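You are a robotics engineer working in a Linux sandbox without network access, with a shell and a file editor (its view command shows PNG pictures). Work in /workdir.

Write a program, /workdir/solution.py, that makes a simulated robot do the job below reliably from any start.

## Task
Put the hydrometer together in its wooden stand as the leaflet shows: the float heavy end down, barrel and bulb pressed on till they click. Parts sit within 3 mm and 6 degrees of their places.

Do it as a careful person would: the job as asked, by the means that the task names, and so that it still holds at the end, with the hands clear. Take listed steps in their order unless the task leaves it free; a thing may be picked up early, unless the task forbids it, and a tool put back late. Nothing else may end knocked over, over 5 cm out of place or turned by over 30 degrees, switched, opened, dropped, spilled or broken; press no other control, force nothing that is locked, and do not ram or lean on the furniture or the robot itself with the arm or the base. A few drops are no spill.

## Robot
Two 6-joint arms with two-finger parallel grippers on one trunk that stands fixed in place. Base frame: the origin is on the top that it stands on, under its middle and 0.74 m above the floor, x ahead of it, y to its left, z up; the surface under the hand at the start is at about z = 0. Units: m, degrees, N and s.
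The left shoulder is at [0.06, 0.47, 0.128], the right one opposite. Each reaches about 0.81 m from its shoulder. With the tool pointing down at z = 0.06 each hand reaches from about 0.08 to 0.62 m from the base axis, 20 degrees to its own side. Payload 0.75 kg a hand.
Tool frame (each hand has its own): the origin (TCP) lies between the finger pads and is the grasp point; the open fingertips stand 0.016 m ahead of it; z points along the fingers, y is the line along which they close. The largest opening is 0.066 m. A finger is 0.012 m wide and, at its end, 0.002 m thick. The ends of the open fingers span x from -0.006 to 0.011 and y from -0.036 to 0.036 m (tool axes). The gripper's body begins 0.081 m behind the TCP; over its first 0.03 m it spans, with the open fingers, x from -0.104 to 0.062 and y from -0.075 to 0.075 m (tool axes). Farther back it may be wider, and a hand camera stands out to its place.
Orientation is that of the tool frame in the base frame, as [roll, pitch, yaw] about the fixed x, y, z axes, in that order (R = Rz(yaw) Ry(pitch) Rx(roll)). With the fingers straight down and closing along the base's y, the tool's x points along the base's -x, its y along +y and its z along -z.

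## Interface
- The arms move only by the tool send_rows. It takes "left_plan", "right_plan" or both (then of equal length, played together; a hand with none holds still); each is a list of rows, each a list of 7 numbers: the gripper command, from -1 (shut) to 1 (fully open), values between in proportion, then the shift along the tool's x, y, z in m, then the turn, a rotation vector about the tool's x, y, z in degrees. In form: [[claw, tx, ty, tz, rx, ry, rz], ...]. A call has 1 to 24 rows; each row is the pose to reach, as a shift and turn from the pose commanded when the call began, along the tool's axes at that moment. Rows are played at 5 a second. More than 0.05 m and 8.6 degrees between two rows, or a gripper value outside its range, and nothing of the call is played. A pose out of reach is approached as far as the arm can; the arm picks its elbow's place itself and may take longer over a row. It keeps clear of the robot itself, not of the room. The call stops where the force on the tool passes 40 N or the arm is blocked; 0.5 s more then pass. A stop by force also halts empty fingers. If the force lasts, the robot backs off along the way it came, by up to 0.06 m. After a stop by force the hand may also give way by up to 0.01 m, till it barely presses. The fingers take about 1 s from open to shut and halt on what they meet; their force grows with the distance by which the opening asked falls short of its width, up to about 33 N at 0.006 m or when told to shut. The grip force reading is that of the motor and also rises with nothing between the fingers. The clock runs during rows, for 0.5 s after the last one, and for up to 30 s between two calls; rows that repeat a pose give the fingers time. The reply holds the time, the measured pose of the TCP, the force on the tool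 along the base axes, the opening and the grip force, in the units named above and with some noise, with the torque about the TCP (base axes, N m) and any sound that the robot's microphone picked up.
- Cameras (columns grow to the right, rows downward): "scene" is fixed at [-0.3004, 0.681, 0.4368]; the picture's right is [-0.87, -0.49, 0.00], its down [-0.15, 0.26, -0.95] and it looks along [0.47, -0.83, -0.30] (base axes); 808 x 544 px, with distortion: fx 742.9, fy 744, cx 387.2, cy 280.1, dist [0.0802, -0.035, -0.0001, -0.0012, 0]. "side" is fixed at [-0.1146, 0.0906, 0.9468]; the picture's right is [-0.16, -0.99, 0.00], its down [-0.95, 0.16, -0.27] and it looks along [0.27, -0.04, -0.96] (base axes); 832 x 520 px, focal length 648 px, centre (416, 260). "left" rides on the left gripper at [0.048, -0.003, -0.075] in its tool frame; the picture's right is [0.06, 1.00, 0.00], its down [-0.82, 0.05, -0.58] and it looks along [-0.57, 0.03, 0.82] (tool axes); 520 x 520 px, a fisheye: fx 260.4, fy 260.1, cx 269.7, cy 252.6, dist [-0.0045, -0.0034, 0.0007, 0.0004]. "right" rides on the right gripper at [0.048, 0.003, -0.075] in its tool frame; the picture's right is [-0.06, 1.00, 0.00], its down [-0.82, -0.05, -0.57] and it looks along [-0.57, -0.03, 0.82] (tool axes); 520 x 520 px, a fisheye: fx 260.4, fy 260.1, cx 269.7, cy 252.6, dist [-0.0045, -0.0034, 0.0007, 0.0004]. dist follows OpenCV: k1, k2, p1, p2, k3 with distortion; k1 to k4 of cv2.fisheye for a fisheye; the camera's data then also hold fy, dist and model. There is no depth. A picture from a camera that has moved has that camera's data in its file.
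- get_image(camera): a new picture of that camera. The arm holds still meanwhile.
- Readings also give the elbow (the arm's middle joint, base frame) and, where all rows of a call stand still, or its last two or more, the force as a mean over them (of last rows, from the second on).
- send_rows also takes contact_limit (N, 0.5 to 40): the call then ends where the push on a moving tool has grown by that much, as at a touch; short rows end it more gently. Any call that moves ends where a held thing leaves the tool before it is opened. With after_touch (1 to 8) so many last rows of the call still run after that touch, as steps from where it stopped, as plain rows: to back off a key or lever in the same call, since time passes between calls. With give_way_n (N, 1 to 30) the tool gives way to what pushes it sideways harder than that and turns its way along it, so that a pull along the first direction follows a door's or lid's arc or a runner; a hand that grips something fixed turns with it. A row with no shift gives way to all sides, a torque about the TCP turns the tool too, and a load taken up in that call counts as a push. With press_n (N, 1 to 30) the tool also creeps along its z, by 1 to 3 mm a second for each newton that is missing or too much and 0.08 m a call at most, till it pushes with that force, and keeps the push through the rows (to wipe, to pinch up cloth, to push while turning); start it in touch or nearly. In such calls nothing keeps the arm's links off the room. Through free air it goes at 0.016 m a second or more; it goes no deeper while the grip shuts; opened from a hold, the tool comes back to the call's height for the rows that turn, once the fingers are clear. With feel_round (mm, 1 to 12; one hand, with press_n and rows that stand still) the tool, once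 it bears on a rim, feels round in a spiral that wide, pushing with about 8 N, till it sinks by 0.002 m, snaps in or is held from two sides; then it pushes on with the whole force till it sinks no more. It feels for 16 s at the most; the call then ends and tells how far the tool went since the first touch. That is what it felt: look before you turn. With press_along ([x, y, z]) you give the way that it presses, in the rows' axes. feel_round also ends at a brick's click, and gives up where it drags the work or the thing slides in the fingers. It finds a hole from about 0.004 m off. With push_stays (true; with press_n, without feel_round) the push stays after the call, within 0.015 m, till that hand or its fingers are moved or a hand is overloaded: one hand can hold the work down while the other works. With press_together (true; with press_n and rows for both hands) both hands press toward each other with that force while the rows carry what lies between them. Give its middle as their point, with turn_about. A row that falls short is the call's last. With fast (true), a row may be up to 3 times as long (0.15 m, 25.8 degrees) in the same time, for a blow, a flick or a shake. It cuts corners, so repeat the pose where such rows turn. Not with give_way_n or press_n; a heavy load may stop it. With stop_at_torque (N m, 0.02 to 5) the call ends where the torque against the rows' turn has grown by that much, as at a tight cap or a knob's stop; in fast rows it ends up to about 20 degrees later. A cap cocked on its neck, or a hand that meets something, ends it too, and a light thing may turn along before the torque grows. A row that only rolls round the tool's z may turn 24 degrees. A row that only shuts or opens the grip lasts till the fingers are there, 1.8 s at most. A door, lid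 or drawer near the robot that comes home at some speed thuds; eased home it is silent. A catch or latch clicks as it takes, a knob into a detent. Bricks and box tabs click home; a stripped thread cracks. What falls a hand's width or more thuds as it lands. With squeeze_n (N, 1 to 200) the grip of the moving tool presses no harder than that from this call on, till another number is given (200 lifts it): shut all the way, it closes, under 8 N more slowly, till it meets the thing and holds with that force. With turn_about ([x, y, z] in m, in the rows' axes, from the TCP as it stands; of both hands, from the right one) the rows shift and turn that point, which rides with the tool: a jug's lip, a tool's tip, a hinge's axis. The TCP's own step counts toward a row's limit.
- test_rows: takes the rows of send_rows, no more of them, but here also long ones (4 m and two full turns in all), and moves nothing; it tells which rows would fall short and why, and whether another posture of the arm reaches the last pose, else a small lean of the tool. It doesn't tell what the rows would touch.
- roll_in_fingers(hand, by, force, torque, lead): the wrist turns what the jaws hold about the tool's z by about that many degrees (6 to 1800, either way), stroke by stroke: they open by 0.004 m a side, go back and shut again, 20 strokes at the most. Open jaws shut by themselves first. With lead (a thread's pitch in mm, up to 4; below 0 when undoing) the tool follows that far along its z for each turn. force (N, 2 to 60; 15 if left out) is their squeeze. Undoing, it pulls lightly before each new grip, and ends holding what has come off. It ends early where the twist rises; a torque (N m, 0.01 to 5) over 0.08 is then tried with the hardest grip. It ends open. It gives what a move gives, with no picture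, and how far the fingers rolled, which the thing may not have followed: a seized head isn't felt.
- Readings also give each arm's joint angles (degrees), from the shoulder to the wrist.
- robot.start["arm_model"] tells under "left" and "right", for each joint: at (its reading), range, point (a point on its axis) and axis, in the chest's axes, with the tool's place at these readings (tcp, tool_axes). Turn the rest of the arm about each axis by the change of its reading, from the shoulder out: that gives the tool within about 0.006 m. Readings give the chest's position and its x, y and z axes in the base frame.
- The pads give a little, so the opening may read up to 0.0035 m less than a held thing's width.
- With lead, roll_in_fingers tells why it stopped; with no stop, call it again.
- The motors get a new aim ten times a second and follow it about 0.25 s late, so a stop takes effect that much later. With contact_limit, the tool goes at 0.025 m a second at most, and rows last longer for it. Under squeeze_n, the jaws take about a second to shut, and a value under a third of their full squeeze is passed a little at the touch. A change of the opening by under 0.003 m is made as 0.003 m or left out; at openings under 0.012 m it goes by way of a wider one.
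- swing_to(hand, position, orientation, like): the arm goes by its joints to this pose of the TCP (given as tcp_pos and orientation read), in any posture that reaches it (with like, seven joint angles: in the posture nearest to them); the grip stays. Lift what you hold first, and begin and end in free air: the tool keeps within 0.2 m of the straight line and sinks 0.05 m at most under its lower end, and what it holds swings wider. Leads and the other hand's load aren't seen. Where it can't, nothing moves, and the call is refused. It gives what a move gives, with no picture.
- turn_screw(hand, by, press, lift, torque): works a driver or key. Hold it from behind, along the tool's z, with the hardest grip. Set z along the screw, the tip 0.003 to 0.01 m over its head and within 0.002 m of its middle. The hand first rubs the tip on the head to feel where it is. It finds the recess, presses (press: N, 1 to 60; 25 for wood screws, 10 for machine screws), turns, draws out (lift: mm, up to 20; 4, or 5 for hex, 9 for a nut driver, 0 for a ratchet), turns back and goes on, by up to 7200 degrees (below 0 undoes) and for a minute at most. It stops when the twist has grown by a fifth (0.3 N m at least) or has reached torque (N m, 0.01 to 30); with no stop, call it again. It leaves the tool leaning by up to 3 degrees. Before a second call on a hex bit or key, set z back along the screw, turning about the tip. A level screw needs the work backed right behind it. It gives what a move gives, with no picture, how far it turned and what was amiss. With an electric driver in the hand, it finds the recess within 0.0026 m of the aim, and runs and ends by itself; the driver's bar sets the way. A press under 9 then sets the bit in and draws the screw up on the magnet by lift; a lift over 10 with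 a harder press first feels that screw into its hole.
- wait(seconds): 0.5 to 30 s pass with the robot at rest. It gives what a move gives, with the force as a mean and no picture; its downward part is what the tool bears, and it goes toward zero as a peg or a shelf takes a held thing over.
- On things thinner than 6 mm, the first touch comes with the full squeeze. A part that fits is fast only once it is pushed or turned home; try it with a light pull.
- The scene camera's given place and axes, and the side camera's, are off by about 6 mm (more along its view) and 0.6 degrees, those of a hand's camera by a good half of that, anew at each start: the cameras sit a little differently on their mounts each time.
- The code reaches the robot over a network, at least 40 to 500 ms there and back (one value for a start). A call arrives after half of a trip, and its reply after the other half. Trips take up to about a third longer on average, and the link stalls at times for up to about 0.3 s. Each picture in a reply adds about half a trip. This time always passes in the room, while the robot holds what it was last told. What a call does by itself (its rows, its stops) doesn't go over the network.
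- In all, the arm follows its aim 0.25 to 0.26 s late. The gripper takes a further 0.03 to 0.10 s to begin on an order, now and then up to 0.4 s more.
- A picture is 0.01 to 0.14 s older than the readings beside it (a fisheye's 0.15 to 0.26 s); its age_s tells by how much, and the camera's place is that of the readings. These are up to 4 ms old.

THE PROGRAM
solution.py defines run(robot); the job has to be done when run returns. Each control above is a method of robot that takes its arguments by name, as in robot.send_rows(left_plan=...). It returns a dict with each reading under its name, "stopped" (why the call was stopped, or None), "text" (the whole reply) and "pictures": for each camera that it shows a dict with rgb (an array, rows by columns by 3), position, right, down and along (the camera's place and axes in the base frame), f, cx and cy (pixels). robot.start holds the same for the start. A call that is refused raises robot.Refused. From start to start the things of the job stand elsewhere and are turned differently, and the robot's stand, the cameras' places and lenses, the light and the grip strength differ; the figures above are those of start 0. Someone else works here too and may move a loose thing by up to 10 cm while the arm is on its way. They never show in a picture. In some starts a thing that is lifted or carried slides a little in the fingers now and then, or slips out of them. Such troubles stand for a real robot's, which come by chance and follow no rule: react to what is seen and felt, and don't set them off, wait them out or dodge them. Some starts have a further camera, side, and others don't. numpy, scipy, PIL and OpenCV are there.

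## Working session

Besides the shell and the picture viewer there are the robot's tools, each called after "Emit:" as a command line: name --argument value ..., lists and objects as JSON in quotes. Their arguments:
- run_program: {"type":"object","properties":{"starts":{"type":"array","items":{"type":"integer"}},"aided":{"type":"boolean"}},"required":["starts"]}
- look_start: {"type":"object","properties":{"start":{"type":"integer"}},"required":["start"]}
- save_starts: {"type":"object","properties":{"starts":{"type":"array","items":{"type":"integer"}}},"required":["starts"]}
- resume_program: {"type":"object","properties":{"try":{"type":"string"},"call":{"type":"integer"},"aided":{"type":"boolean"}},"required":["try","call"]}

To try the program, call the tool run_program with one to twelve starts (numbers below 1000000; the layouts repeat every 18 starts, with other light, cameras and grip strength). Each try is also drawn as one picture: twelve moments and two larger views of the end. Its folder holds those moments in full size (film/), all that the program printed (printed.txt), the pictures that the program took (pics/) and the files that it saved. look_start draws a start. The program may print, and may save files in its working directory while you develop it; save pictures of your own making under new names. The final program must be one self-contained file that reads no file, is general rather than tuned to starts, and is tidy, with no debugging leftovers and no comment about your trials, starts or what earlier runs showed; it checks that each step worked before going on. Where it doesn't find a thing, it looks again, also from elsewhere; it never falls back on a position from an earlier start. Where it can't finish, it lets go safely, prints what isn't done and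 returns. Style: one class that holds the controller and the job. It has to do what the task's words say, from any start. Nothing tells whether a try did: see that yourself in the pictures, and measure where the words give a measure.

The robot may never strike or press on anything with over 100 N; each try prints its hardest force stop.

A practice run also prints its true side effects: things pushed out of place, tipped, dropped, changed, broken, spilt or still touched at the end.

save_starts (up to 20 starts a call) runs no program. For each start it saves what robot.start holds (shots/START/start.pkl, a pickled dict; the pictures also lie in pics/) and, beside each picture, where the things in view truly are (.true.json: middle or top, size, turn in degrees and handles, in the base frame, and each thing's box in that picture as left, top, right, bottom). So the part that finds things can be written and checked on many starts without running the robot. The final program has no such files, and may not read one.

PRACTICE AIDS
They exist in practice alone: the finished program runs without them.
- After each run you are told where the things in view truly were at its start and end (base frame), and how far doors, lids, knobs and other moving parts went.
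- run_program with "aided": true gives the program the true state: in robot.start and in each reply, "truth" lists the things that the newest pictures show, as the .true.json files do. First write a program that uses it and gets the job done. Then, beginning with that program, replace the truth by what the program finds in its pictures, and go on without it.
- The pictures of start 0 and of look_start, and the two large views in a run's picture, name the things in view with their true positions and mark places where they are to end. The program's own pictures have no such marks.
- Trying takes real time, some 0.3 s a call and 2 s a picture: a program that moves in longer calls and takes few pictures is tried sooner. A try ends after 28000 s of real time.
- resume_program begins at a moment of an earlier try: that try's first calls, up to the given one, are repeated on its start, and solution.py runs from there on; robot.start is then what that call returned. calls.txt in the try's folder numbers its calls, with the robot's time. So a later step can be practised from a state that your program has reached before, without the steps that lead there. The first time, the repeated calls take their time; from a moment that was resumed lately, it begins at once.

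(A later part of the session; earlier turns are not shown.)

```bash
cd /workdir && sed -n 420,860p solution.py
```

```text
def facets(mesh, pose):
    """Corners, centres and visibility of a mesh's facets, in camera axes."""
    this = apply(pose, mesh.points)
    following = np.roll(this, -1, 1)
    centres = (this[:-1] + this[1:] + following[:-1] + following[1:]) / 4
    facing = (np.cross(following[:-1] - this[1:], following[1:] - this[:-1]) * centres).sum(-1) < 0
    return this, following, centres, facing


def drawing(picture, shape, pose):
    """Pixel corners, distances and labels of the facets that face the camera."""
    corners, depths, labels = [], [], []
    for mesh in shape.meshes:
        this, _, centres, facing = facets(mesh, pose)
        facing &= unit(centres)[..., Z] > .3
        a = np.rint(project(picture, this) * 16).astype(np.int32)
        b = np.roll(a, -1, 1)
        corners.append(np.stack([a[:-1], b[:-1], b[1:], a[1:]], 2)[facing])
        beneath = shape.paint in (WOOD, WHITE) and mesh is shape.meshes[0]
        depths.append(length(centres)[facing] + beneath)
        labels.append(shape.label + mesh.paints[np.nonzero(facing)[0]])
    return [np.concatenate(column) for column in (corners, depths, labels)]


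def render(hidden, drawings):
    corners, depths, labels = (np.concatenate(column) for column in zip(*drawings))
    canvas = np.zeros(hidden.shape, np.uint8)
    order = np.argsort(-depths)
    for quad, value in zip(corners[order], labels[order].tolist()):
        cv2.fillConvexPoly(canvas, quad, value, cv2.LINE_8, 4)
    canvas[hidden] = UNSEEN
    return canvas


def edge_points(picture, pose, starts, ends, inner, paints):
    """Points spaced along edges given in camera axes, with the outward normal of each in the picture."""
    span = length(project(picture, ends) - project(picture, starts)) / 3
    counts = np.where(span > .02, np.clip(np.ceil(span), 1, 40), 0).astype(int)
    edge = np.repeat(np.arange(len(counts)), counts)
    share = (np.arange(len(edge)) - np.repeat(np.cumsum(counts) - counts, counts) + .5) / counts[edge]
    points = starts[edge] + (ends - starts)[edge] * share[:, None]
    pixels = project(picture, points)
    normals = unit(project(picture, points + (ends - starts)[edge] * .01) - pixels)[:, ::-1] * (1, -1)
    inward = project(picture, points + (inner[edge] - points) * .01) - pixels
    normals *= -np.sign((inward * normals).sum(1))[:, None]
    return Record(points=apply(inverse(pose), points), pixels=pixels, normals=normals, paints=paints[edge],
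                  weights=np.minimum(span[edge] / counts[edge], 1))


def outline(picture, shape, pose):
    """Points on a thing's silhouette and on the borders between its paints."""
    edges = []
    for mesh in shape.meshes:
        this, following, centres, facing = facets(mesh, pose)
        paints = np.broadcast_to(mesh.paints[:, None], facing.shape)
        shown = np.pad(paints * facing, ((1, 1), (0, 0)))
        below, above = ((shown[1:-1] != beside) & (beside != BLUE) for beside in (shown[:-2], shown[2:]))
        for border, starts, ends in ((below, this[:-1], following[:-1]), (above, this[1:], following[1:]),
                                     (~np.roll(facing, 1, 1), this[:-1], this[1:]),
                                     (~np.roll(facing, -1, 1), following[:-1], following[1:])):
            border = border & facing & (paints != PLAIN)
            edges.append((starts[border], ends[border], centres[border], paints[border]))
    return edge_points(picture, pose, *(np.concatenate(column) for column in zip(*edges)))


def subset(edges, chosen):
    return Record(**{key: value[chosen] for key, value in vars(edges).items()})


def finger_corners(opening):
    return np.array([(FINGER_OUTLINE + (0, opening / 2, 0)) * (1, side, 1) for side in (-1, 1)])


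def finger_outline(picture, pose, opening):
    corners = apply(pose, finger_corners(opening))
    inner = np.repeat(corners[:, [0, 2, 4]].mean(1), 4, 0)
    return edge_points(picture, pose, corners[:, :-1].reshape(-1, 3), corners[:, 1:].reshape(-1, 3), inner,
                       np.full(8, DARK))


def finger_mask(picture, pose, opening):
    height, width = picture['rgb'].shape[:2]
    mask = np.zeros((height, width), np.uint8)
    for corners, far in zip(apply(pose, finger_corners(opening)), (-1000, 1000)):
        line = project(picture, np.linspace(corners[:-1], corners[1:], 8, axis=1).reshape(-1, 3))
        foot = line[-1] + 300 * unit(line[-1] - line[-2])
        shape = np.r_[[(far, line[0, 1] - 8), line[0] - (0, 8)], line[2:], [foot, (far, foot[1])]]
        cv2.fillPoly(mask, [np.rint(shape).astype(np.int32)], 1)
    mask[int(.86 * height):] = 1
    return cv2.dilate(mask, np.ones((5, 5))) > 0


def find_edges(image, pixels, normals, paints, reach):
    """Offset along each normal of the nearest clear step from the given paint to anything else, and its strength."""
    steps = np.arange(-reach - 2.5, reach + 2.6, .5)
    across = normals[:, None, None, ::-1] * (1, -1) * np.array([-1, 0, 1])[:, None]
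    spots = (pixels[:, None, None] + normals[:, None, None] * steps[:, None, None] + across).astype(np.float32)
    spots = spots.reshape(len(pixels), -1, 2)
    colours = cv2.remap(image, spots[..., 0], spots[..., 1], cv2.INTER_LINEAR, borderMode=cv2.BORDER_REPLICATE)
    profile = colours.reshape(len(pixels), len(steps), 3, 3).mean(2)
    change = (profile[:, :-4] + profile[:, 1:-3] - profile[:, 3:-1] - profile[:, 4:]) / 2
    slope = (change * CONTRAST[paints][:, None]).sum(-1)
    slope = np.where(np.isin(paints, (YELLOW, OCHRE))[:, None], np.abs(slope), slope)
    slope = np.where(paints[:, None] == GLASS, np.minimum(length(change), 7 + .05 * length(change)), slope)
    before, at, after, steps = slope[:, :-2], slope[:, 1:-1], slope[:, 2:], steps[3:-3]
    peaks = (at >= before) & (at > after)
    best = np.argmax(peaks * np.minimum(at, 25 + .1 * at) * np.exp(-.5 * (steps / reach) ** 2), 1)
    before, at, after, peaks = (values[np.arange(len(best)), best] for values in (before, at, after, peaks))
    return steps[best] + peaks * .25 * (before - after) / np.minimum(before - 2 * at + after, -1e-6), at * peaks


def pixel_slopes(picture, pose, points):
    """Pixels of a thing's points, and how they move when the thing moves along and about its own axes."""
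    pixels = project(picture, apply(pose, points))
    moved = project(picture, apply(pose @ twist(np.eye(6) * 1e-6), points))
    return pixels, np.moveaxis(moved - pixels, 0, -1) * 1e6


# ---------------------------------------------------------------- controller and job

class Trouble(Exception):
    """A step did not go as planned."""


class Missing(Trouble):
    """A thing was not found by a search of the whole workplace."""


class Assembler:
    def __init__(self, robot):
        self.robot = robot
        self.random = np.random.default_rng(0)
        self.slots, size = {}, 0
        for name in (*SIDE, *MODELS):
            self.slots[name] = slice(size, size + (len(ARM_DOUBT) if name in SIDE else 6))
            size = self.slots[name].stop
        self.doubt = np.diag(np.r_[ARM_DOUBT, ARM_DOUBT, np.zeros(6 * len(MODELS))] ** 2)
        self.things, self.hints, self.done, self.heard, self.setbacks = {}, {}, [], '', 0
        self.arms = {hand: Record(angles=None, error=NO_ERROR.copy(), sag=np.zeros(6), claw=1., wide=OPENING,
                                  table=TABLE_COLOUR) for hand in SIDE}
        self.read(robot.start)
        for hand, arm in self.arms.items():
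            arm.aim = arm.angles.copy()
            arm.mount = inverse(tool_frame(hand, arm.angles)) @ camera_frame(robot.start['pictures'][hand])

    # ------------------------------------------------------------ what is known

    def read(self, reply):
        self.heard += reply.get('heard', '')
        for hand, arm in self.arms.items():
            sign = -SIDE[hand]
            angles = np.radians(reply[hand + '_joint angles'])[[0, 1, 3, 4, 5, 6]] * [sign, 1, 1, sign, 1, sign]
            axes = Rotation.from_euler('xyz', reply[hand + '_orientation'], degrees=True).as_matrix()
            self.note_posture(hand, angles, frame(axes, reply[hand + '_tcp_pos']))
            arm.opening, arm.squeeze = reply[hand + '_width'], reply[hand + '_finger_force']
            arm.force = np.array(reply[hand + '_contact_force'])

    def note_posture(self, hand, angles, tool):
        """Sharpens the coarse joint readings by the tool's pose, and lets the joints' play drift with the motion."""
        arm, nominal = self.arms[hand], tool_frame(hand, angles)
        scale = spread(.1, .1, .1, .04, .04, .04)
        slopes = jacobian(hand, angles) / scale[:, None]
        miss = (untwist(inverse(nominal) @ tool).reshape(2, 3) @ nominal[:3, :3].T).ravel() / scale
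        angles = angles + np.linalg.solve(slopes.T @ slopes + np.eye(6) / (.06 * DEG) ** 2, slopes.T @ miss)
        if arm.angles is not None:
            kept = np.exp(-np.abs(angles - arm.angles).max() / (15 * DEG))
            play = np.arange(len(self.doubt))[self.slots[hand]][PLAY]
            arm.error[PLAY] *= kept
            self.doubt[play] *= kept
            self.doubt[:, play] *= kept
            self.doubt[play, play] += (1 - kept ** 2) * ARM_DOUBT[PLAY] ** 2
        arm.angles = angles

    def pose(self, name, step=None):
        """Best guess of a tool's or thing's frame in the base frame, optionally after steps of the filter's state."""
        own = np.zeros(len(self.doubt))[self.slots[name]] if step is None else step[..., self.slots[name]]
        if name in SIDE:
            return tool_frame(name, self.arms[name].angles, self.arms[name].error + own)
        thing = self.things[name]
        return (self.pose(thing.carrier, step) if thing.carrier else np.eye(4)) @ thing.pose @ twist(own)

    def camera(self, hand, step=None):
        arm = self.arms[hand]
        error = arm.error + (0 if step is None else step[..., self.slots[hand]])
        return self.pose(hand, step) @ arm.mount @ twist(error[..., MOUNT])

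    def expected(self, hand, name):
        """Where a camera should see a thing, how that depends on the filter's state, and its covariance."""
        steps = np.r_[[np.zeros(len(self.doubt))], np.eye(len(self.doubt)) * 1e-6]
        poses = inverse(self.camera(hand, steps)) @ self.pose(name, steps)
        slopes = untwist(inverse(poses[0]) @ poses[1:]).T * 1e6
        return Record(pose=poses[0], slopes=slopes, doubt=slopes @ self.doubt @ slopes.T)

    def assume(self, name, pose, doubt, carrier=None):
        """Starts afresh with a thing at a pose, give or take some motion, both in its carrier's axes."""
        self.things[name] = Record(pose=pose, carrier=carrier, shape=MODELS[name])
        self.doubt[self.slots[name]] = self.doubt[:, self.slots[name]] = 0
        self.loosen(name, doubt)

    def loosen(self, name, doubt):
        """Allows for motion of a thing: about the finger pads if it is held, else about its own foot."""
        thing = self.things[name]
        root = np.kron(np.eye(2), thing.pose[:3, :3].T)
        if thing.carrier in SIDE:
            root[:3, 3:] = root[:3, :3] @ np.cross(np.eye(3), thing.pose[:3, 3] - PAD).T
        root *= doubt
        root[5] *= name in (*FIXTURES, 'collar')
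        self.doubt[self.slots[name], self.slots[name]] += root @ root.T

    def disturbed(self, name):
        """Allows for a thing's having shifted in the fingers, or tilted on its host."""
        self.loosen(name, WOBBLE if self.things[name].carrier in MODELS else ROLL if name in ROLLING else SLIDE)

    def absorb(self, guess, fit):
        floor = np.eye(6) + fit.sureness @ np.diag(spread(.15, .15, .15, .1, .1, .1) ** 2)
        sureness, pull = np.linalg.solve(floor, fit.sureness), np.linalg.solve(floor, fit.pull)
        gain = self.doubt @ guess.slopes.T @ np.linalg.inv(np.eye(6) + sureness @ guess.doubt)
        step = gain @ pull
        self.doubt -= gain @ sureness @ guess.slopes @ self.doubt
        self.doubt = (self.doubt + self.doubt.T) / 2
        for hand, arm in self.arms.items():
            arm.error += step[self.slots[hand]]
        for name, thing in self.things.items():
            thing.pose = thing.pose @ twist(step[self.slots[name]])

    def held(self, hand):
        return next((name for name, thing in self.things.items() if thing.carrier == hand), None)

    # ------------------------------------------------------------ seeing

    def take_view(self, hand):
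        arm = self.arms[hand]
        picture = self.robot.get_image(camera=hand)['pictures'][hand]
        rgb = picture['rgb'].astype(np.float32)
        rays = sight_lines(picture, np.dstack(np.meshgrid(*map(np.arange, rgb.shape[1::-1])))[::4, ::4])
        colours = cv2.blur(rgb, (5, 5))[::4, ::4][self.over_workplace(hand, rays, 0) & (rays[..., Z] > .6)]
        colours = colours[colours.min(1) > 30]
        greenness = colours[:, 1] ** 2 / (colours[:, 0] * colours[:, 2])
        if len(colours) > 200:
            arm.table = np.median(colours[greenness > .9 * np.percentile(greenness, 90)], 0)
        image = (rgb * (TABLE_COLOUR / arm.table)).astype(np.float32)
        view = Record(hand=hand, picture=picture, rays=rays, image=image)
        if not self.held(hand) and arm.opening > .03:
            self.fit_fingers(view)
        rim = cv2.resize(rays[..., Z], rgb.shape[1::-1]) < np.cos(60 * DEG)
        view.hidden = rim | finger_mask(picture, self.expected(hand, hand).pose, arm.opening)
        view.paints = np.where(view.hidden, np.uint8(UNSEEN), paints_of(view.image))
        return view

    @staticmethod
    def hit(camera, rays, height):
        """Where sight lines meet a level plane."""
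        rays = rays @ camera[:3, :3].T
        return camera[:3, 3] + rays * ((height - camera[Z, 3]) / np.minimum(rays[..., Z], -1e-3))[..., None]

    def over_workplace(self, hand, rays, height):
        spots = self.hit(self.camera(hand), rays, height)[..., :2]
        return ((spots > WORKPLACE[0]) & (spots < WORKPLACE[1])).all(-1)

    def fit_fingers(self, view):
        guess, opening = self.expected(view.hand, view.hand), self.arms[view.hand].opening
        reaches = (24, 16, 10, 5, 3, 2) if guess.doubt[X, X] > (1.5 * MM) ** 2 else (3, 2)
        fit = self.fit(view, guess, guess.pose, lambda pose: finger_outline(view.picture, pose, opening), reaches)
        if fit.support > .6:
            self.absorb(guess, fit)

    def others(self, view, name):
        """Drawings of all that may hide a thing."""
        back, clear = inverse(self.camera(view.hand)), (name, 'barrel') if name == 'float' else (name,)
        return [drawing(view.picture, thing.shape, back @ self.pose(other))
                for other, thing in self.things.items() if other not in clear]

    def visible_edges(self, view, name, pose, others):
        shape = self.things[name].shape
        edges = outline(view.picture, shape, pose)
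        labels = render(view.hidden, others + [drawing(view.picture, shape, pose)])
        inside, outside = (lookup(labels, edges.pixels + edges.normals * gap) for gap in (-1.4, 2))
        edges.shown = (inside == shape.label + edges.paints) & (outside != UNSEEN) & (outside % 16 != edges.paints)
        edges.deep = lookup(labels, edges.pixels - edges.normals * 5.5) == inside
        edges.covered = (inside > 0) & (inside // 16 != shape.label // 16) | (outside == UNSEEN)
        edges.bare = lookup(labels, edges.pixels + edges.normals * 6) == 0
        return edges

    @staticmethod
    def fit(view, guess, pose, edges_at, reaches=(4, 3, 2, 1.5)):
        """Pulls an outline onto the picture's edges, held back by the guess."""
        result = Record(pose=pose, support=0, amount=0, strain=0)
        for index, reach in enumerate(reaches):
            if index % 2 == 0:
                edges = edges_at(result.pose)
            if edges.weights.sum() < 4:
                return Record(pose=pose, support=0, amount=0, strain=0)
            pixels, slopes = pixel_slopes(view.picture, result.pose, edges.points)
            offsets, strengths = find_edges(view.image, pixels, edges.normals, edges.paints, reach)
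            rows = np.einsum('nk,nkj->nj', edges.normals, slopes)
            step = untwist(inverse(guess.pose) @ result.pose)
            targets = offsets + rows @ step
            for width in (1, .5, .35):
                misses = targets - rows @ step
                weights = edges.weights * np.clip((strengths - 3) / 10, 0, 1) / (1 + (misses / width / reach) ** 2) ** 2
                levers = weights[:, None] * (rows - weights @ rows / (weights.sum() + 1 / EDGE_BIAS ** 2))
                result.sureness, result.pull = levers.T @ rows, levers.T @ targets
                force = np.linalg.solve(np.eye(6) + result.sureness @ guess.doubt, result.pull)
                step = guess.doubt @ force
            telling = edges.weights * np.where(edges.paints == GLASS, .15, 1)
            result.pose, result.strain, result.amount = guess.pose @ twist(step), step @ force, telling.sum()
            result.support = telling @ ((strengths > 5) / (1 + np.abs(targets - rows @ step) ** 3)) / result.amount
        return result

    def search(self, view, guess, edges, count=400):
        """The pose, among those that the guess allows, whose outline best parts the right paints from the rest."""
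        edges = subset(edges, edges.shown & (edges.paints != GLASS))
        if edges.weights.sum() < 4:
            return guess.pose, 0
        edges = subset(edges, self.random.choice(len(edges.weights), 60, p=edges.weights / edges.weights.sum()))
        gaps = np.where(edges.deep & (np.arange(60) % 2 == 0), 5, 1.8)[:, None] * edges.normals
        distances = length(apply(guess.pose, edges.points))[:, None]
        probes = np.concatenate([sight_lines(view.picture, edges.pixels + sign * gaps) * distances for sign in (-1, 1)])
        probes = apply(inverse(guess.pose), probes)
        paints = np.where(edges.paints == OCHRE, YELLOW, edges.paints)
        sizes, axes = np.linalg.eigh(guess.doubt)
        best = np.zeros(6)
        for scale in (1.2, .4, .15):
            draws = best + self.random.normal(size=(count, 6)) * scale * (np.arange(count) > 0)[:, None]
            poses = guess.pose @ twist(draws @ (axes * np.sqrt(np.abs(sizes))).T)
            inside, outside = np.split(lookup(view.paints, project(view.picture, apply(poses, probes))), 2, 1)
            seen = (inside != UNSEEN) & (outside != UNSEEN)
            right = (inside == paints).astype(int) - (outside == paints)
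            scores = (right * seen).sum(1) / np.maximum(seen.sum(1), 45)
            winner = np.argmax(scores - .004 * (draws ** 2).sum(1))
            best = draws[winner]
        return poses[winner], scores[winner]

    def match(self, view, name, others, guess, reaches=(4, 3, 2, 1.5)):
        """Fits a thing near a guess. None if too little of it should be in sight."""
        edges = self.visible_edges(view, name, guess.pose, others)
        if edges.weights @ edges.shown < max(8, .3 * edges.weights @ edges.covered):
            return None

        def edges_at(pose):
            found = self.visible_edges(view, name, pose, others)
            return subset(found, found.shown)

        slopes = pixel_slopes(view.picture, guess.pose, edges.points[edges.shown])[1]
        sway = np.sqrt(np.einsum('nki,ij,nkj->n', slopes, guess.doubt, slopes).mean())
        starts = [guess.pose, self.search(view, guess, edges)[0]] if sway > 1.5 else [guess.pose]
        fits = [self.fit(view, guess, start, edges_at, reaches) for start in starts]
        return max(fits, key=lambda fit: fit.support - .003 * fit.strain)

    def held_shape(self, name):
        thing, shape = self.things[name], MODELS[name]
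        arm = self.arms[thing.carrier]
        share = (arm.opening + PAD_GIVE * arm.squeeze) / arm.site.width
        if share < SQUASHED_BELOW.get(name, 0):
            return squashed(shape, thing.pose[Y, :3], share)
        return Record(**{**vars(shape), 'meshes': [WHOLE_FLOAT]}) if name == 'float' else shape

    def track(self, view, name):
        """True if the thing is seen where it is expected, False if it is missed there, None if that is hidden."""
        thing, others = self.things[name], self.others(view, name)
        if thing.carrier in SIDE:
            thing.shape = self.held_shape(name)
        elif thing.carrier and name == 'float':
            view = Record(**{**vars(view), 'image': view.image * THROUGH_GLASS})
        for second_try in (False, True):
            guess = self.expected(view.hand, name)
            fit = self.match(view, name, others, guess)
            if fit is None:
                return None
            if second_try or not thing.carrier or fit.support > .6 and fit.strain < 15:
                break
            self.disturbed(name)
        if fit.support > .5 and fit.strain < 40:
            self.absorb(guess, fit)
            return True
        return False

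    def patches(self, view, name):
        """Sight lines to the patches of a thing's paint that have about its size, the likeliest first."""
        sign, camera = SIGNS[name], self.camera(view.hand)
        inside = np.any([self.over_workplace(view.hand, view.rays, height) for height in (0, sign.mark[0, Z])], 0)
        mask = np.uint8(view.paints == MODELS[name].paint) & cv2.resize(np.uint8(inside), view.paints.shape[::-1])
        groups = cv2.connectedComponents(cv2.dilate(mask, np.ones((5, 5))))[1]
        counts, *sums = (np.bincount(groups[rows, columns], weights, 1) for weights in (None, columns, rows))
        rays = sight_lines(view.picture, np.transpose(sums)[counts > 0] / counts[counts > 0, None])
        reaches = length(self.hit(camera, rays, sign.mark[0, Z]) - camera[:3, 3])
        misfits = np.abs(np.log(counts[counts > 0] * (reaches / view.picture['f']) ** 2 / sign.area))
        likely = (misfits < (2.5 if name in RACKS else 1.3)) & (reaches < (.48 if name in PARTS else .58))
        return rays[likely][np.argsort(misfits[likely])[:6]]

    def suppose(self, view, name, pose, wobble):
        """Enters a thing at a trial pose. The guess is pinned to the sight line through its patch."""
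        sign = SIGNS[name]
        self.assume(name, pose, spread(80, 80, 0 if name in FIXTURES else 1.5 + wobble / 5, wobble, wobble, 15))
        guess = self.expected(view.hand, name)
        slopes = pixel_slopes(view.picture, guess.pose, sign.mark)[1][0]
        leeway = view.picture['f'] * (.25 * np.sqrt(sign.area) + 2 * MM) / length(apply(guess.pose, sign.mark)[0])
        shared = guess.doubt @ slopes.T
        guess.doubt = guess.doubt - shared @ np.linalg.solve(slopes @ shared + np.eye(2) * leeway ** 2, shared.T)
        return guess

    def trial_poses(self, view, name):
        """Poses that would explain the patches of a thing's paint: on the table, or on a fixture's plate or block."""
        sign, camera = SIGNS[name], self.camera(view.hand)
        fixtures = [solid for other in FIXTURES if other in self.things and other != name
                    for solid in placed(self.pose(other), MODELS[other].solids)]
        perched = self.setbacks > 0 if name in RACKS else name in PARTS
        for ray, rest in itertools.product(self.patches(view, name), sign.rests):
            level = rest.wobble < 5
            for pose in rest.poses:
                mark = apply(pose, sign.mark)[0]
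                low, high, top = (shift(*self.hit(camera, ray, floor + mark[Z]) - mark) @ pose
                                  for floor in (0, PLATE_TOP, BLOCK_TOP))
                gap = distance(fixtures, np.r_[low[:2, 3], 0])
                if gap > 0 or not level:
                    yield low, rest.wobble
                if gap < 8 * MM and level and name in PARTS:
                    yield high, rest.wobble
                if distance(fixtures, np.r_[top[:2, 3], BLOCK_TOP]) < 5 * MM and perched:
                    yield top, rest.wobble + 4

    def convincing(self, view, name, fit, others):
        """Most of the thing is in sight, it has its paint, and it is not a drawing on white paper."""
        edges, paint = self.visible_edges(view, name, fit.pose, others), MODELS[name].paint
        in_sight = (edges.weights @ edges.shown) / (edges.weights @ (edges.shown | edges.covered) + 1)
        within = lookup(view.paints, edges.pixels - edges.normals * 2)[edges.shown & (edges.paints == paint)]
        around = lookup(view.paints, edges.pixels + edges.normals * 6)[edges.shown & edges.bare]
        painted = name in RACKS or (within == paint).sum() > .4 * (len(within) + 1)
        on_paper = (around == WHITE).sum() >= (.08 if name in FIXTURES else .3) * (len(around) + 15)
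        return fit.amount > 14 and fit.strain < 25 and in_sight > .7 and painted and not on_paper

    def detect(self, view, name):
        """Looks for a thing anywhere in the picture. If it is not there, what was believed before stands."""
        before = dict(self.things), self.doubt.copy()
        others, trials, finds = self.others(view, name), [], []
        for pose, wobble in self.trial_poses(view, name):
            guess = self.suppose(view, name, pose, wobble)
            edges = self.visible_edges(view, name, guess.pose, others)
```

```bash
cd /workdir && sed -n 860,1270p solution.py
```

```text
            edges = self.visible_edges(view, name, guess.pose, others)
            trials.append((self.search(view, guess, edges, 150)[1] - .01 * wobble, pose, wobble))
        for _, pose, wobble in sorted(trials, key=lambda trial: -trial[0])[:6]:
            fit = self.match(view, name, others, self.suppose(view, name, pose, wobble), (6, 4, 3, 2, 1.5, 1.5))
            if fit and fit.amount and self.convincing(view, name, fit, others):
                finds.append((fit.support - .008 * wobble - .002 * fit.strain, fit, pose, wobble))
        self.things, self.doubt = before
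        merit, fit, pose, wobble = max(finds, key=lambda find: find[0], default=(0, None, None, None))
        if merit > .5:
            self.hints[name] = apply(self.camera(view.hand) @ fit.pose, SIGNS[name].mark / 2)[0]
        if merit < (.8 if name in FIXTURES else .65):
            return False
        self.suppose(view, name, pose, wobble)
        self.absorb(self.expected(view.hand, name), fit)
        return True

    def locate_leaflet(self, views):
        """Finds the leaflet, if it stands in front where the arms pass, as a sloping white sheet in all views."""
        def paints_at(probes):
            return np.hstack([lookup(view.paints, project(view.picture, apply(inverse(view.camera) @ poses, probes)))
                              for view in views])

        best = np.array([.35, 0, -90 * DEG])
        for scale in (1, .3, .1):
            draws = best + self.random.uniform(-1, 1, (2000, 3)) * scale * (.13, .3, 45 * DEG)
            poses = shift(draws[:, X], draws[:, Y], 0) @ turn(Z, draws[:, 2])
            on, off = paints_at(ON_SHEET), paints_at(OFF_SHEET)
            sheets = (on == WHITE).sum(1) - 3 * (on == TABLE).sum(1)
            winner = np.argmax(sheets - 3 * (off == WHITE).sum(1) + (off == TABLE).sum(1))
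            best = draws[winner]
        printed = 0
        for view in views:
            sheet = drawing(view.picture, MODELS['leaflet'], inverse(view.camera) @ poses[winner])
            printed += ((render(view.hidden, [sheet]) % 16 == WHITE) & (view.paints == RED)).sum()
        if sheets[winner] > 0 and printed > 100:
            self.assume('leaflet', poses[winner], np.zeros(6))

    def look(self, hand, wanted=()):
        """Takes a picture and tracks all that is known. Wanted things that are not where they were are sought."""
        view, seen = self.take_view(hand), {}
        for name in (*FIXTURES, *PARTS):
            seen[name] = self.track(view, name) if name in self.things else False
            if seen[name] is False and name in wanted:
                seen[name] = self.detect(view, name)
        view.seen, view.camera = seen, self.camera(hand)
        return view

    # ------------------------------------------------------------ planning

    def angles_for(self, hand, tool):
        """The joint readings at which the tool truly has these poses."""
        angles = ideal_angles(hand, tool)
        for _ in range(3):
            slip = inverse(tool_frame(hand, angles, self.arms[hand].error)) @ tool_frame(hand, angles)
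            angles = ideal_angles(hand, tool @ slip)
        return angles

    def obstacles(self, hand, ignore=()):
        solids = ROOM + MAST + ARM_FEET
        for name, thing in self.things.items():
            if name not in ignore and thing.carrier != hand:
                solids += placed(self.pose(name), MODELS[name].solids)
        other, = set(SIDE) - {hand}
        frames = joint_frames(other, self.parking(other))
        return solids + placed(frames[2], [drum(55, -50, 350)]) + placed(frames[5], [box(210, 170, -250, 20, -35)])

    @staticmethod
    def cargo_balls(name, grip):
        balls = []
        for solid in placed(grip, MODELS[name].solids):
            radius, half = solid.half
            size = min(radius, half)
            ring = np.r_[circle(radius - size)[::6], [(0, 0)]] if radius > size else np.zeros((1, 2))
            heights = np.linspace(size - half, half - size, int(half / size) + 1)
            spots = np.array([(*xy, z) for xy in ring for z in heights])
            balls += [(*spot, size) for spot in apply(solid.pose, spots)]
        return np.array(balls)

    def clearance(self, hand, angles, opening, solids, cargo=np.zeros((0, 4)), finger_solids=None):
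        """Least gap between the arm and anything else. The fingers need less room than the rest."""
        _, shoulder, elbow, _, _, tool = joint_frames(hand, angles, self.arms[hand].error)
        links = ((tool, HAND_BALLS), (elbow, FOREARM_BALLS), (shoulder, UPPER_ARM_BALLS))
        centres = np.concatenate([apply(pose, balls[:, :3]) for pose, balls in links], -2)
        gaps = [distance(solids, centres) - np.concatenate([balls[:, 3] for _, balls in links]) - 4 * MM]
        tips = np.r_[finger_balls(opening), cargo]
        gaps.append(distance(solids if finger_solids is None else finger_solids, apply(tool, tips[:, :3])) - tips[:, 3])
        outer = np.r_[HAND_BALLS[HAND_BALLS[:, X] != 0], tips[::6]]
        for link, solid in ((shoulder, drum(45, 0, 320)), (elbow, drum(22, 0, 270))):
            own = distance([solid], apply(inverse(link) @ tool, outer[:, :3])) - outer[:, 3]
            gaps.append(np.where(own > 0, np.inf, own))
        return np.concatenate(gaps, -1).min(-1)

    def room_at(self, hand, tools, *surroundings, **options):
        """Joint readings for tool poses, and the clearance there: minus infinity where the arm cannot go."""
        angles = self.angles_for(hand, tools)
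        usable = joint_room(hand, angles) > 0
        gaps = np.full(usable.shape, -np.inf)
        if usable.any():
            gaps[usable] = self.clearance(hand, angles[usable], *surroundings, **options)
        return angles, gaps

    @staticmethod
    def spaced(hand, start, end, step=.03):
        """Postures from start (left out) to end, close enough together to be rows."""
        tools = tool_frame(hand, np.linspace(start, end, 13))
        moves = untwist(inverse(tools[:-1]) @ tools[1:])
        count = 12 * max(length(moves[:, :3]).max() / step, length(moves[:, 3:]).max() / (step * 190 * DEG))
        return np.linspace(start, end, int(count) + 2)[1:]

    def route(self, hand, goal):
        """Postures to pass through on the way to a goal, as well clear of everything as can be."""
        arm, solids, name = self.arms[hand], self.obstacles(hand), self.held(hand)
        cargo = self.cargo_balls(name, self.things[name].pose) if name else np.zeros((0, 4))
        ends = np.array([arm.angles, goal])
        end_gaps = self.clearance(hand, ends, arm.opening, solids, cargo)
        end_tools = tool_frame(hand, ends, arm.error)

        def free(start, end):
            path = self.spaced(hand, start, end, .015)
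            gone = length(tool_frame(hand, path, arm.error)[:, None, :3, 3] - end_tools[:, :3, 3])
            needed = np.minimum((end_gaps - 2 * MM + .15 * gone).min(1), margin)
            return (self.clearance(hand, path, arm.opening, solids, cargo) > needed).all()

        for margin in np.array([20, 20, 17, 17, 14, 14, 11, 11]) * MM:
            if free(*ends):
                return [goal]
            offsets = self.random.normal(size=(150, 1, 3)) * self.random.uniform(0, .06, (150, 1, 1))
            offsets[..., Z] += np.linspace(.02, .22, 150)[:, None]
            vias = self.angles_for(hand, shift(*np.moveaxis(offsets, -1, 0)) @ end_tools).reshape(-1, 6)
            blend = self.random.random((len(vias), 1))
            vias = np.r_[vias, vias * blend + self.random.permutation(vias) * (1 - blend)]
            vias = vias[joint_room(hand, vias) > 0]
            vias = vias[self.clearance(hand, vias, arm.opening, solids, cargo) > margin + 2 * MM]
            costs = [length((vias - end) * (3, 3, 2, 1, 1, .4)) for end in ends]
            for via in vias[np.argsort(costs[0] + costs[1])[:25]]:
                if free(ends[0], via) and free(via, goal):
                    return [via, goal]
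            exits = [[via for via in vias[np.argsort(cost)[:90:3]] if free(end, via)] for end, cost in zip(ends, costs)]
            for first in exits[0][::3]:
                for second in exits[1][::3]:
                    if free(first, second):
                        return [first, second, goal]
        raise Trouble('there is no free way for the %s arm' % hand)

    # ------------------------------------------------------------ moving

    def play(self, hand, aims, **options):
        """Sends joint aims as rows. False if the arm was stopped or fell short."""
        arm = self.arms[hand]
        for first in range(0, len(aims), 24):
            batch = aims[first:first + 24]
            moves = untwist(inverse(tool_frame(hand, arm.aim)) @ tool_frame(hand, batch))
            rows = np.c_[np.full(len(batch), arm.claw), moves[:, :3], moves[:, 3:] / DEG].tolist()
            reply = self.robot.send_rows(**{hand + '_plan': rows}, **options)
            self.read(reply)
            if reply['stopped'] or any('out of reach' in key for key in reply):
                arm.aim = arm.angles.copy()
                return False
            arm.aim = batch[-1]
        return True

    def follow(self, hand, path, **options):
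        """Leads each joint by its sag and friction so that it comes to rest on the path's end, and learns the sag."""
        arm = self.arms[hand]
        before, wanted = arm.angles, path[-1] - arm.angles
        lead = np.where(np.abs(wanted) > .04 * DEG, arm.sag + np.sign(wanted) * FRICTION, arm.aim - arm.angles - wanted)
        if not self.play(hand, np.r_[path, path[-1:]] + lead, **options):
            raise Trouble('the %s arm was held up' % hand)
        lag, moved = arm.aim - arm.angles, arm.angles - before
        arm.sag += .6 * (np.abs(moved) > .2 * DEG) * (lag - np.sign(moved) * FRICTION - arm.sag)
        arm.sag = np.clip(arm.sag, lag - FRICTION, lag + FRICTION)

    def travel(self, hand, goal):
        for via in self.route(hand, goal):
            self.follow(hand, self.spaced(hand, self.arms[hand].angles, via))

    def glide(self, hand, tool, step=.008, **options):
        """Moves the tool along a straight line."""
        start = self.pose(hand)
        move = untwist(inverse(start) @ tool)
        count = int(max(length(move[:3]) / step, length(move[3:]) / (3 * DEG))) + 1
        path = self.angles_for(hand, start @ twist(np.linspace(0, 1, count + 1)[1:, None] * move))
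        if joint_room(hand, path).min() < -.9 * DEG:
            raise Trouble('the %s arm cannot reach that far' % hand)
        self.follow(hand, path, **options)

    def nudge(self, hand, move):
        """A short change of the aim, which is the steadiest way to place the tool."""
        before, after = self.angles_for(hand, np.array([np.eye(4), shift(*move)]) @ self.pose(hand))
        shares = np.r_[np.linspace(0, 1, int(length(move) / (4 * MM)) + 2)[1:], 1]
        if not self.play(hand, self.arms[hand].aim + np.outer(shares, after - before)):
            raise Trouble('the %s arm was held up' % hand)

    def swing(self, hand, angles):
        """A move by the joints, which also makes the robot's own aim known."""
        arm, tool, sign = self.arms[hand], tool_frame(hand, angles), -SIDE[hand]
        like = np.insert(angles * [sign, 1, 1, sign, 1, sign], 2, 0) / DEG
        orientation = Rotation.from_matrix(tool[:3, :3]).as_euler('xyz', degrees=True)
        self.read(self.robot.swing_to(hand=hand, position=tool[:3, 3].tolist(), orientation=orientation.tolist(),
                                      like=like.tolist()))
        arm.aim, arm.sag = angles, np.zeros(6)

    def set_opening(self, hand, opening, **options):
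        arm = self.arms[hand]
        arm.claw = float(np.clip(2 * opening / OPENING - 1, -1, 1))
        for _ in range(5):
            before = arm.opening
            self.play(hand, np.array([arm.aim] * 2), **options)
            if min(abs(arm.opening - before), abs(arm.opening - opening) / 10) < .3 * MM:
                break

    @staticmethod
    def parking(hand):
        return ideal_angles(hand, shift(.33, .43 * SIDE[hand], .3) @ pointing(0, 0))

    def wake(self):
        """Lifts both hands above the leaflet and takes them to their own sides."""
        for hand, arm in self.arms.items():
            parking = self.parking(hand)
            for goal in (np.r_[arm.angles[0], parking[1:5], arm.angles[5]], parking):
                self.follow(hand, self.spaced(hand, arm.angles, goal))
            self.swing(hand, parking)

    def view_spot(self, hands, spot, reach, lean, azimuth=None):
        """Takes a hand to where its camera has a spot in sight, and returns that hand, or None if none gets there."""
        grid = combinations(range(0, 360, 15), range(-20, 70, 10), (.8, 1, 1.3))
        azimuths, leans, reaches = grid * [[DEG], [DEG], [reach]]
        tools = shift(*spot) @ pointing(azimuths, leans) @ shift(0, 0, -reaches)
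        choices = []
        for hand in hands:
            angles, gaps = self.room_at(hand, tools, OPENING, self.obstacles(hand) + [HEADROOM])
            costs = (np.abs(leans - lean) + 2 * np.abs(np.log(reaches / reach)) + np.where(gaps > 20 * MM, 0, np.inf)
                     + .05 * length(angles - self.arms[hand].angles))
            if azimuth is not None:
                costs += 1 - np.cos(azimuths - azimuth)
            choices.append((costs.min(), hand, angles[costs.argmin()]))
        cost, hand, angles = min(choices, key=lambda choice: choice[0])
        if cost == np.inf:
            return None
        self.engage(hand)
        self.travel(hand, angles)
        if self.arms[hand].claw < 1 and not self.held(hand):
            self.set_opening(hand, OPENING)
        return hand

    def engage(self, hand):
        other, = set(SIDE) - {hand}
        if length(self.arms[other].angles - self.parking(other)) > 10 * DEG:
            self.travel(other, self.parking(other))

    # ------------------------------------------------------------ finding things

    def survey(self):
        self.wake()
        views = []
        for hand, side in SIDE.items():
            for x, y, azimuth in ((.19, .25, -90), (.19, .04, -90), (.2, .15, 0)):
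                if self.view_spot([hand], (x, y * side, 0), .27, 0, azimuth * side * DEG):
                    views.append(self.look(hand, [name for name in SIGNS if name not in RACKS]))
        self.locate_leaflet(views)
        for name in RACKS.values():
            if name not in self.things and name in self.hints:
                self.scan(name, [self.hints[name]] * 3)
        for name in ('stand', *PARTS):
            if name not in self.things:
                self.find(name)
        return True

    def forget(self, name):
        if name in self.things:
            self.hints[name] = self.pose(name)[:3, 3] * (1, 1, 0)
            del self.things[name]

    def scan(self, name, spots):
        """Looks at spots, from changing sides, until a thing is found. A glimpse of it is followed up at once."""
        wanted = [name] + [fixture for fixture in FIXTURES if fixture not in self.things]
        spots, glimpses = list(spots), 0
        self.hints.pop(name, None)
        for count in itertools.count():
            if name in self.hints and glimpses < 6:
                spots.insert(0, self.hints.pop(name))
                glimpses += 1
            if not spots:
                return False
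            azimuth = (180, 250, 110, 215)[count % 4] * DEG
            hand = self.view_spot(SIDE, spots.pop(0), .16 if name in RACKS else .2, 30 * DEG, azimuth)
            if hand and self.look(hand, wanted).seen[name]:
                return True

    def find(self, name):
        """Looks for a thing where it is likeliest to be, and then all over the workplace."""
        self.forget(name)
        likely = [self.hints[name]] if name in self.hints else []
        if RACKS.get(name) in self.things:
            likely.append(self.pose(RACKS[name])[:3, 3] + (0, 0, .08))
        grid = np.array([(x, y, 0) for x in (.04, .19, .34) for y in np.linspace(-.34, .34, 5)])
        grid = grid[np.argsort(length(grid - (likely or grid)[0]))]
        if not self.scan(name, likely * 3 + list(grid) * 3):
            raise Missing('the %s is nowhere to be seen' % name)

    # ------------------------------------------------------------ choosing a grip

    def seated(self, name, height):
        """The frame on the axis of a part's host at some height."""
        return self.pose(STEPS[name].host) @ shift(0, 0, height)

    def release_height(self, name):
        """The height on its host at which a part is let go. A collar that has stuck there is taken right down."""
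        task = STEPS[name]
        stuck = name == 'collar' and self.entered(name) and self.foot(name, self.seated(name, task.release))[Z] < .01
        return task.seat + 3 * MM if stuck else task.release

    @staticmethod
    def tightness(gaps, rooms):
        nearness = np.exp(-np.abs(gaps) / (5 * MM)) + np.exp(-np.abs(rooms) / (2 * DEG))
        return np.where(gaps > 0, 3 * nearness, np.inf)

    def way_costs(self, hand, ways, *surroundings, **options):
        """How awkward it is to pass through each of some sequences of tool poses (the first axis runs along them)."""
        gaps, rooms = np.full(ways.shape[1:-2], np.inf), np.full(ways.shape[1:-2], np.inf)
        for tools in ways:
            left = gaps > 0
            angles, gap = self.room_at(hand, tools[left], *surroundings, **options)
            gaps[left], rooms[left] = np.minimum(gaps[left], gap), np.minimum(rooms[left], joint_room(hand, angles))
        return self.tightness(gaps, rooms)

    def place_options(self, hand, name, grips, opening):
        """For each grip (the tool in the part's axes), the best turn about the host's axis, and what that costs."""
        task, turns = STEPS[name], turn(Z, np.arange(0, 360, 10) * DEG)
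        heights = task.seat if name in SNAPPING else task.release, task.entry + 25 * MM
        ways = [self.seated(name, height) @ turns @ grips[:, None] for height in heights]
        if name == 'bulb':
            square = turn(Z, np.arctan2(-grips[:, X, Y], grips[:, Y, Y]))
            ways += [self.seated(name, task.entry) @ turns @ (square @ foot @ inverse(square) @ grips)[:, None]
                     for foot in (HOOK_STARTS[0], turn(Y, HOOK_TILT))]
        ways = np.array(ways)
        costs = self.way_costs(hand, ways, opening, self.obstacles(hand, (name,)), finger_solids=ROOM)
        forearm = joint_frames(hand, ideal_angles(hand, ways[0]))[3]
        levers = np.cross(ways[0, ..., :3, 3] - forearm[..., :3, 3], (0, 0, 1))
        costs += np.abs((levers * forearm[..., :3, Z]).sum(-1)) * (12 if name in SNAPPING else 3)
        return turns[costs.argmin(1)], costs.min(1)

    def choose_grip(self, name, pose, direct=True):
        """The hand and grip that best suit where the part lies and, if direct, also where it has to go."""
        task, choice, release = STEPS[name], Record(cost=np.inf), self.release_height(name)
        rise = -self.foot(name, self.seated(name, release))[Z] if release < task.release else task.lift
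        least, best_lean, most = task.leans
        if direct:
            sites, (leans, skews) = task.sites, combinations(np.arange(least, most + DEG, 5 * DEG), [0])
        else:
            sites = task.sites + MAKESHIFT_SITES[name]
            leans, skews = combinations(range(-150, 151, 10), (-15, 0, 15)) * DEG
        spins = turn(Z, np.arctan2(pose[Z, Y], pose[Z, X]) + np.arange(0, 360, 6) * DEG)
        for (rank, site), spare, hand in itertools.product(enumerate(sites), (20, 10), SIDE):
            solids, opening = self.obstacles(hand, (name,)), min(site.width + spare * MM, OPENING)
            grips = site.place @ turn(X, skews) @ pointing(0, leans) @ inverse(site.pad)
            costs = np.abs(leans - best_lean) * (2 if direct else .3) + 6 * np.abs(skews) + .5 * rank + (spare < 20)
            if direct:
                costs += self.place_options(hand, name, grips, opening)[1]
            hopeful = (costs < choice.cost) & (np.abs(leans) <= site.steepest)
            grips, costs = spins @ grips[hopeful, None], costs[hopeful, None]
            tools = pose @ grips
            ways = np.array([tools @ shift(0, 0, -back) for back in (0, .02, .05)] + [shift(0, 0, rise) @ tools])
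            costs = costs + 5 * tools[..., Z, Y] ** 2 + self.way_costs(
                hand, ways, opening, solids + placed(pose, MODELS[name].solids), finger_solids=solids)
            costs += self.random.random(costs.shape) ** .2 * max(self.setbacks - 1, 0)
            if costs.size and costs.min() < choice.cost:
                best = np.unravel_index(costs.argmin(), costs.shape)
                choice = Record(cost=costs[best], hand=hand, grip=grips[best], site=site, opening=opening,
                                release=release)
        return choice

    # ------------------------------------------------------------ taking and leaving a part

    def hover(self, name):
        """Brings an open hand before a part and makes sure that the part is still as it was. Returns the grip."""
        for _ in range(6):
            if name not in self.things:
                self.find(name)
            thing, pose = self.things[name], self.pose(name)
            choice = self.choose_grip(name, pose)
            if choice.cost > AWKWARD:
                makeshift = self.choose_grip(name, pose, direct=False)
                choice = makeshift if makeshift.cost + 6 < choice.cost else choice
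            if choice.cost == np.inf:
                self.forget(name)
                continue
            self.engage(choice.hand)
            self.set_opening(choice.hand, choice.opening)
            self.travel(choice.hand, self.angles_for(choice.hand, pose @ choice.grip @ shift(0, 0, -.05)))
            if not self.look(choice.hand, [name]).seen[name]:
                self.forget(name)
            elif self.things[name] is thing and abs(self.pose(name)[Z, 3] - pose[Z, 3]) < 4 * MM:
                if length(untwist(inverse(pose) @ self.pose(name))[3:]) < 9 * DEG:
                    return choice
        raise Trouble('the %s cannot be gripped where it is' % name)

    def approach(self, hand, name, goal):
        """Takes the open fingers round a part, to a pose that each new look at the part may correct."""
        self.glide(hand, goal() @ shift(0, 0, -.02))
        if self.look(hand).seen[name] is False:
            raise Trouble('the %s has moved' % name)
        for _ in range(4):
            miss = (goal() - self.pose(hand))[:3, 3]
            if length(miss) < MM or self.arms[hand].force[Z] > 14:
                break
            self.nudge(hand, miss if length(miss) < 6 * MM else miss * .8)
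        if self.look(hand).seen[name] is False:
            raise Trouble('the %s has moved' % name)

    def grasp(self, name):
```

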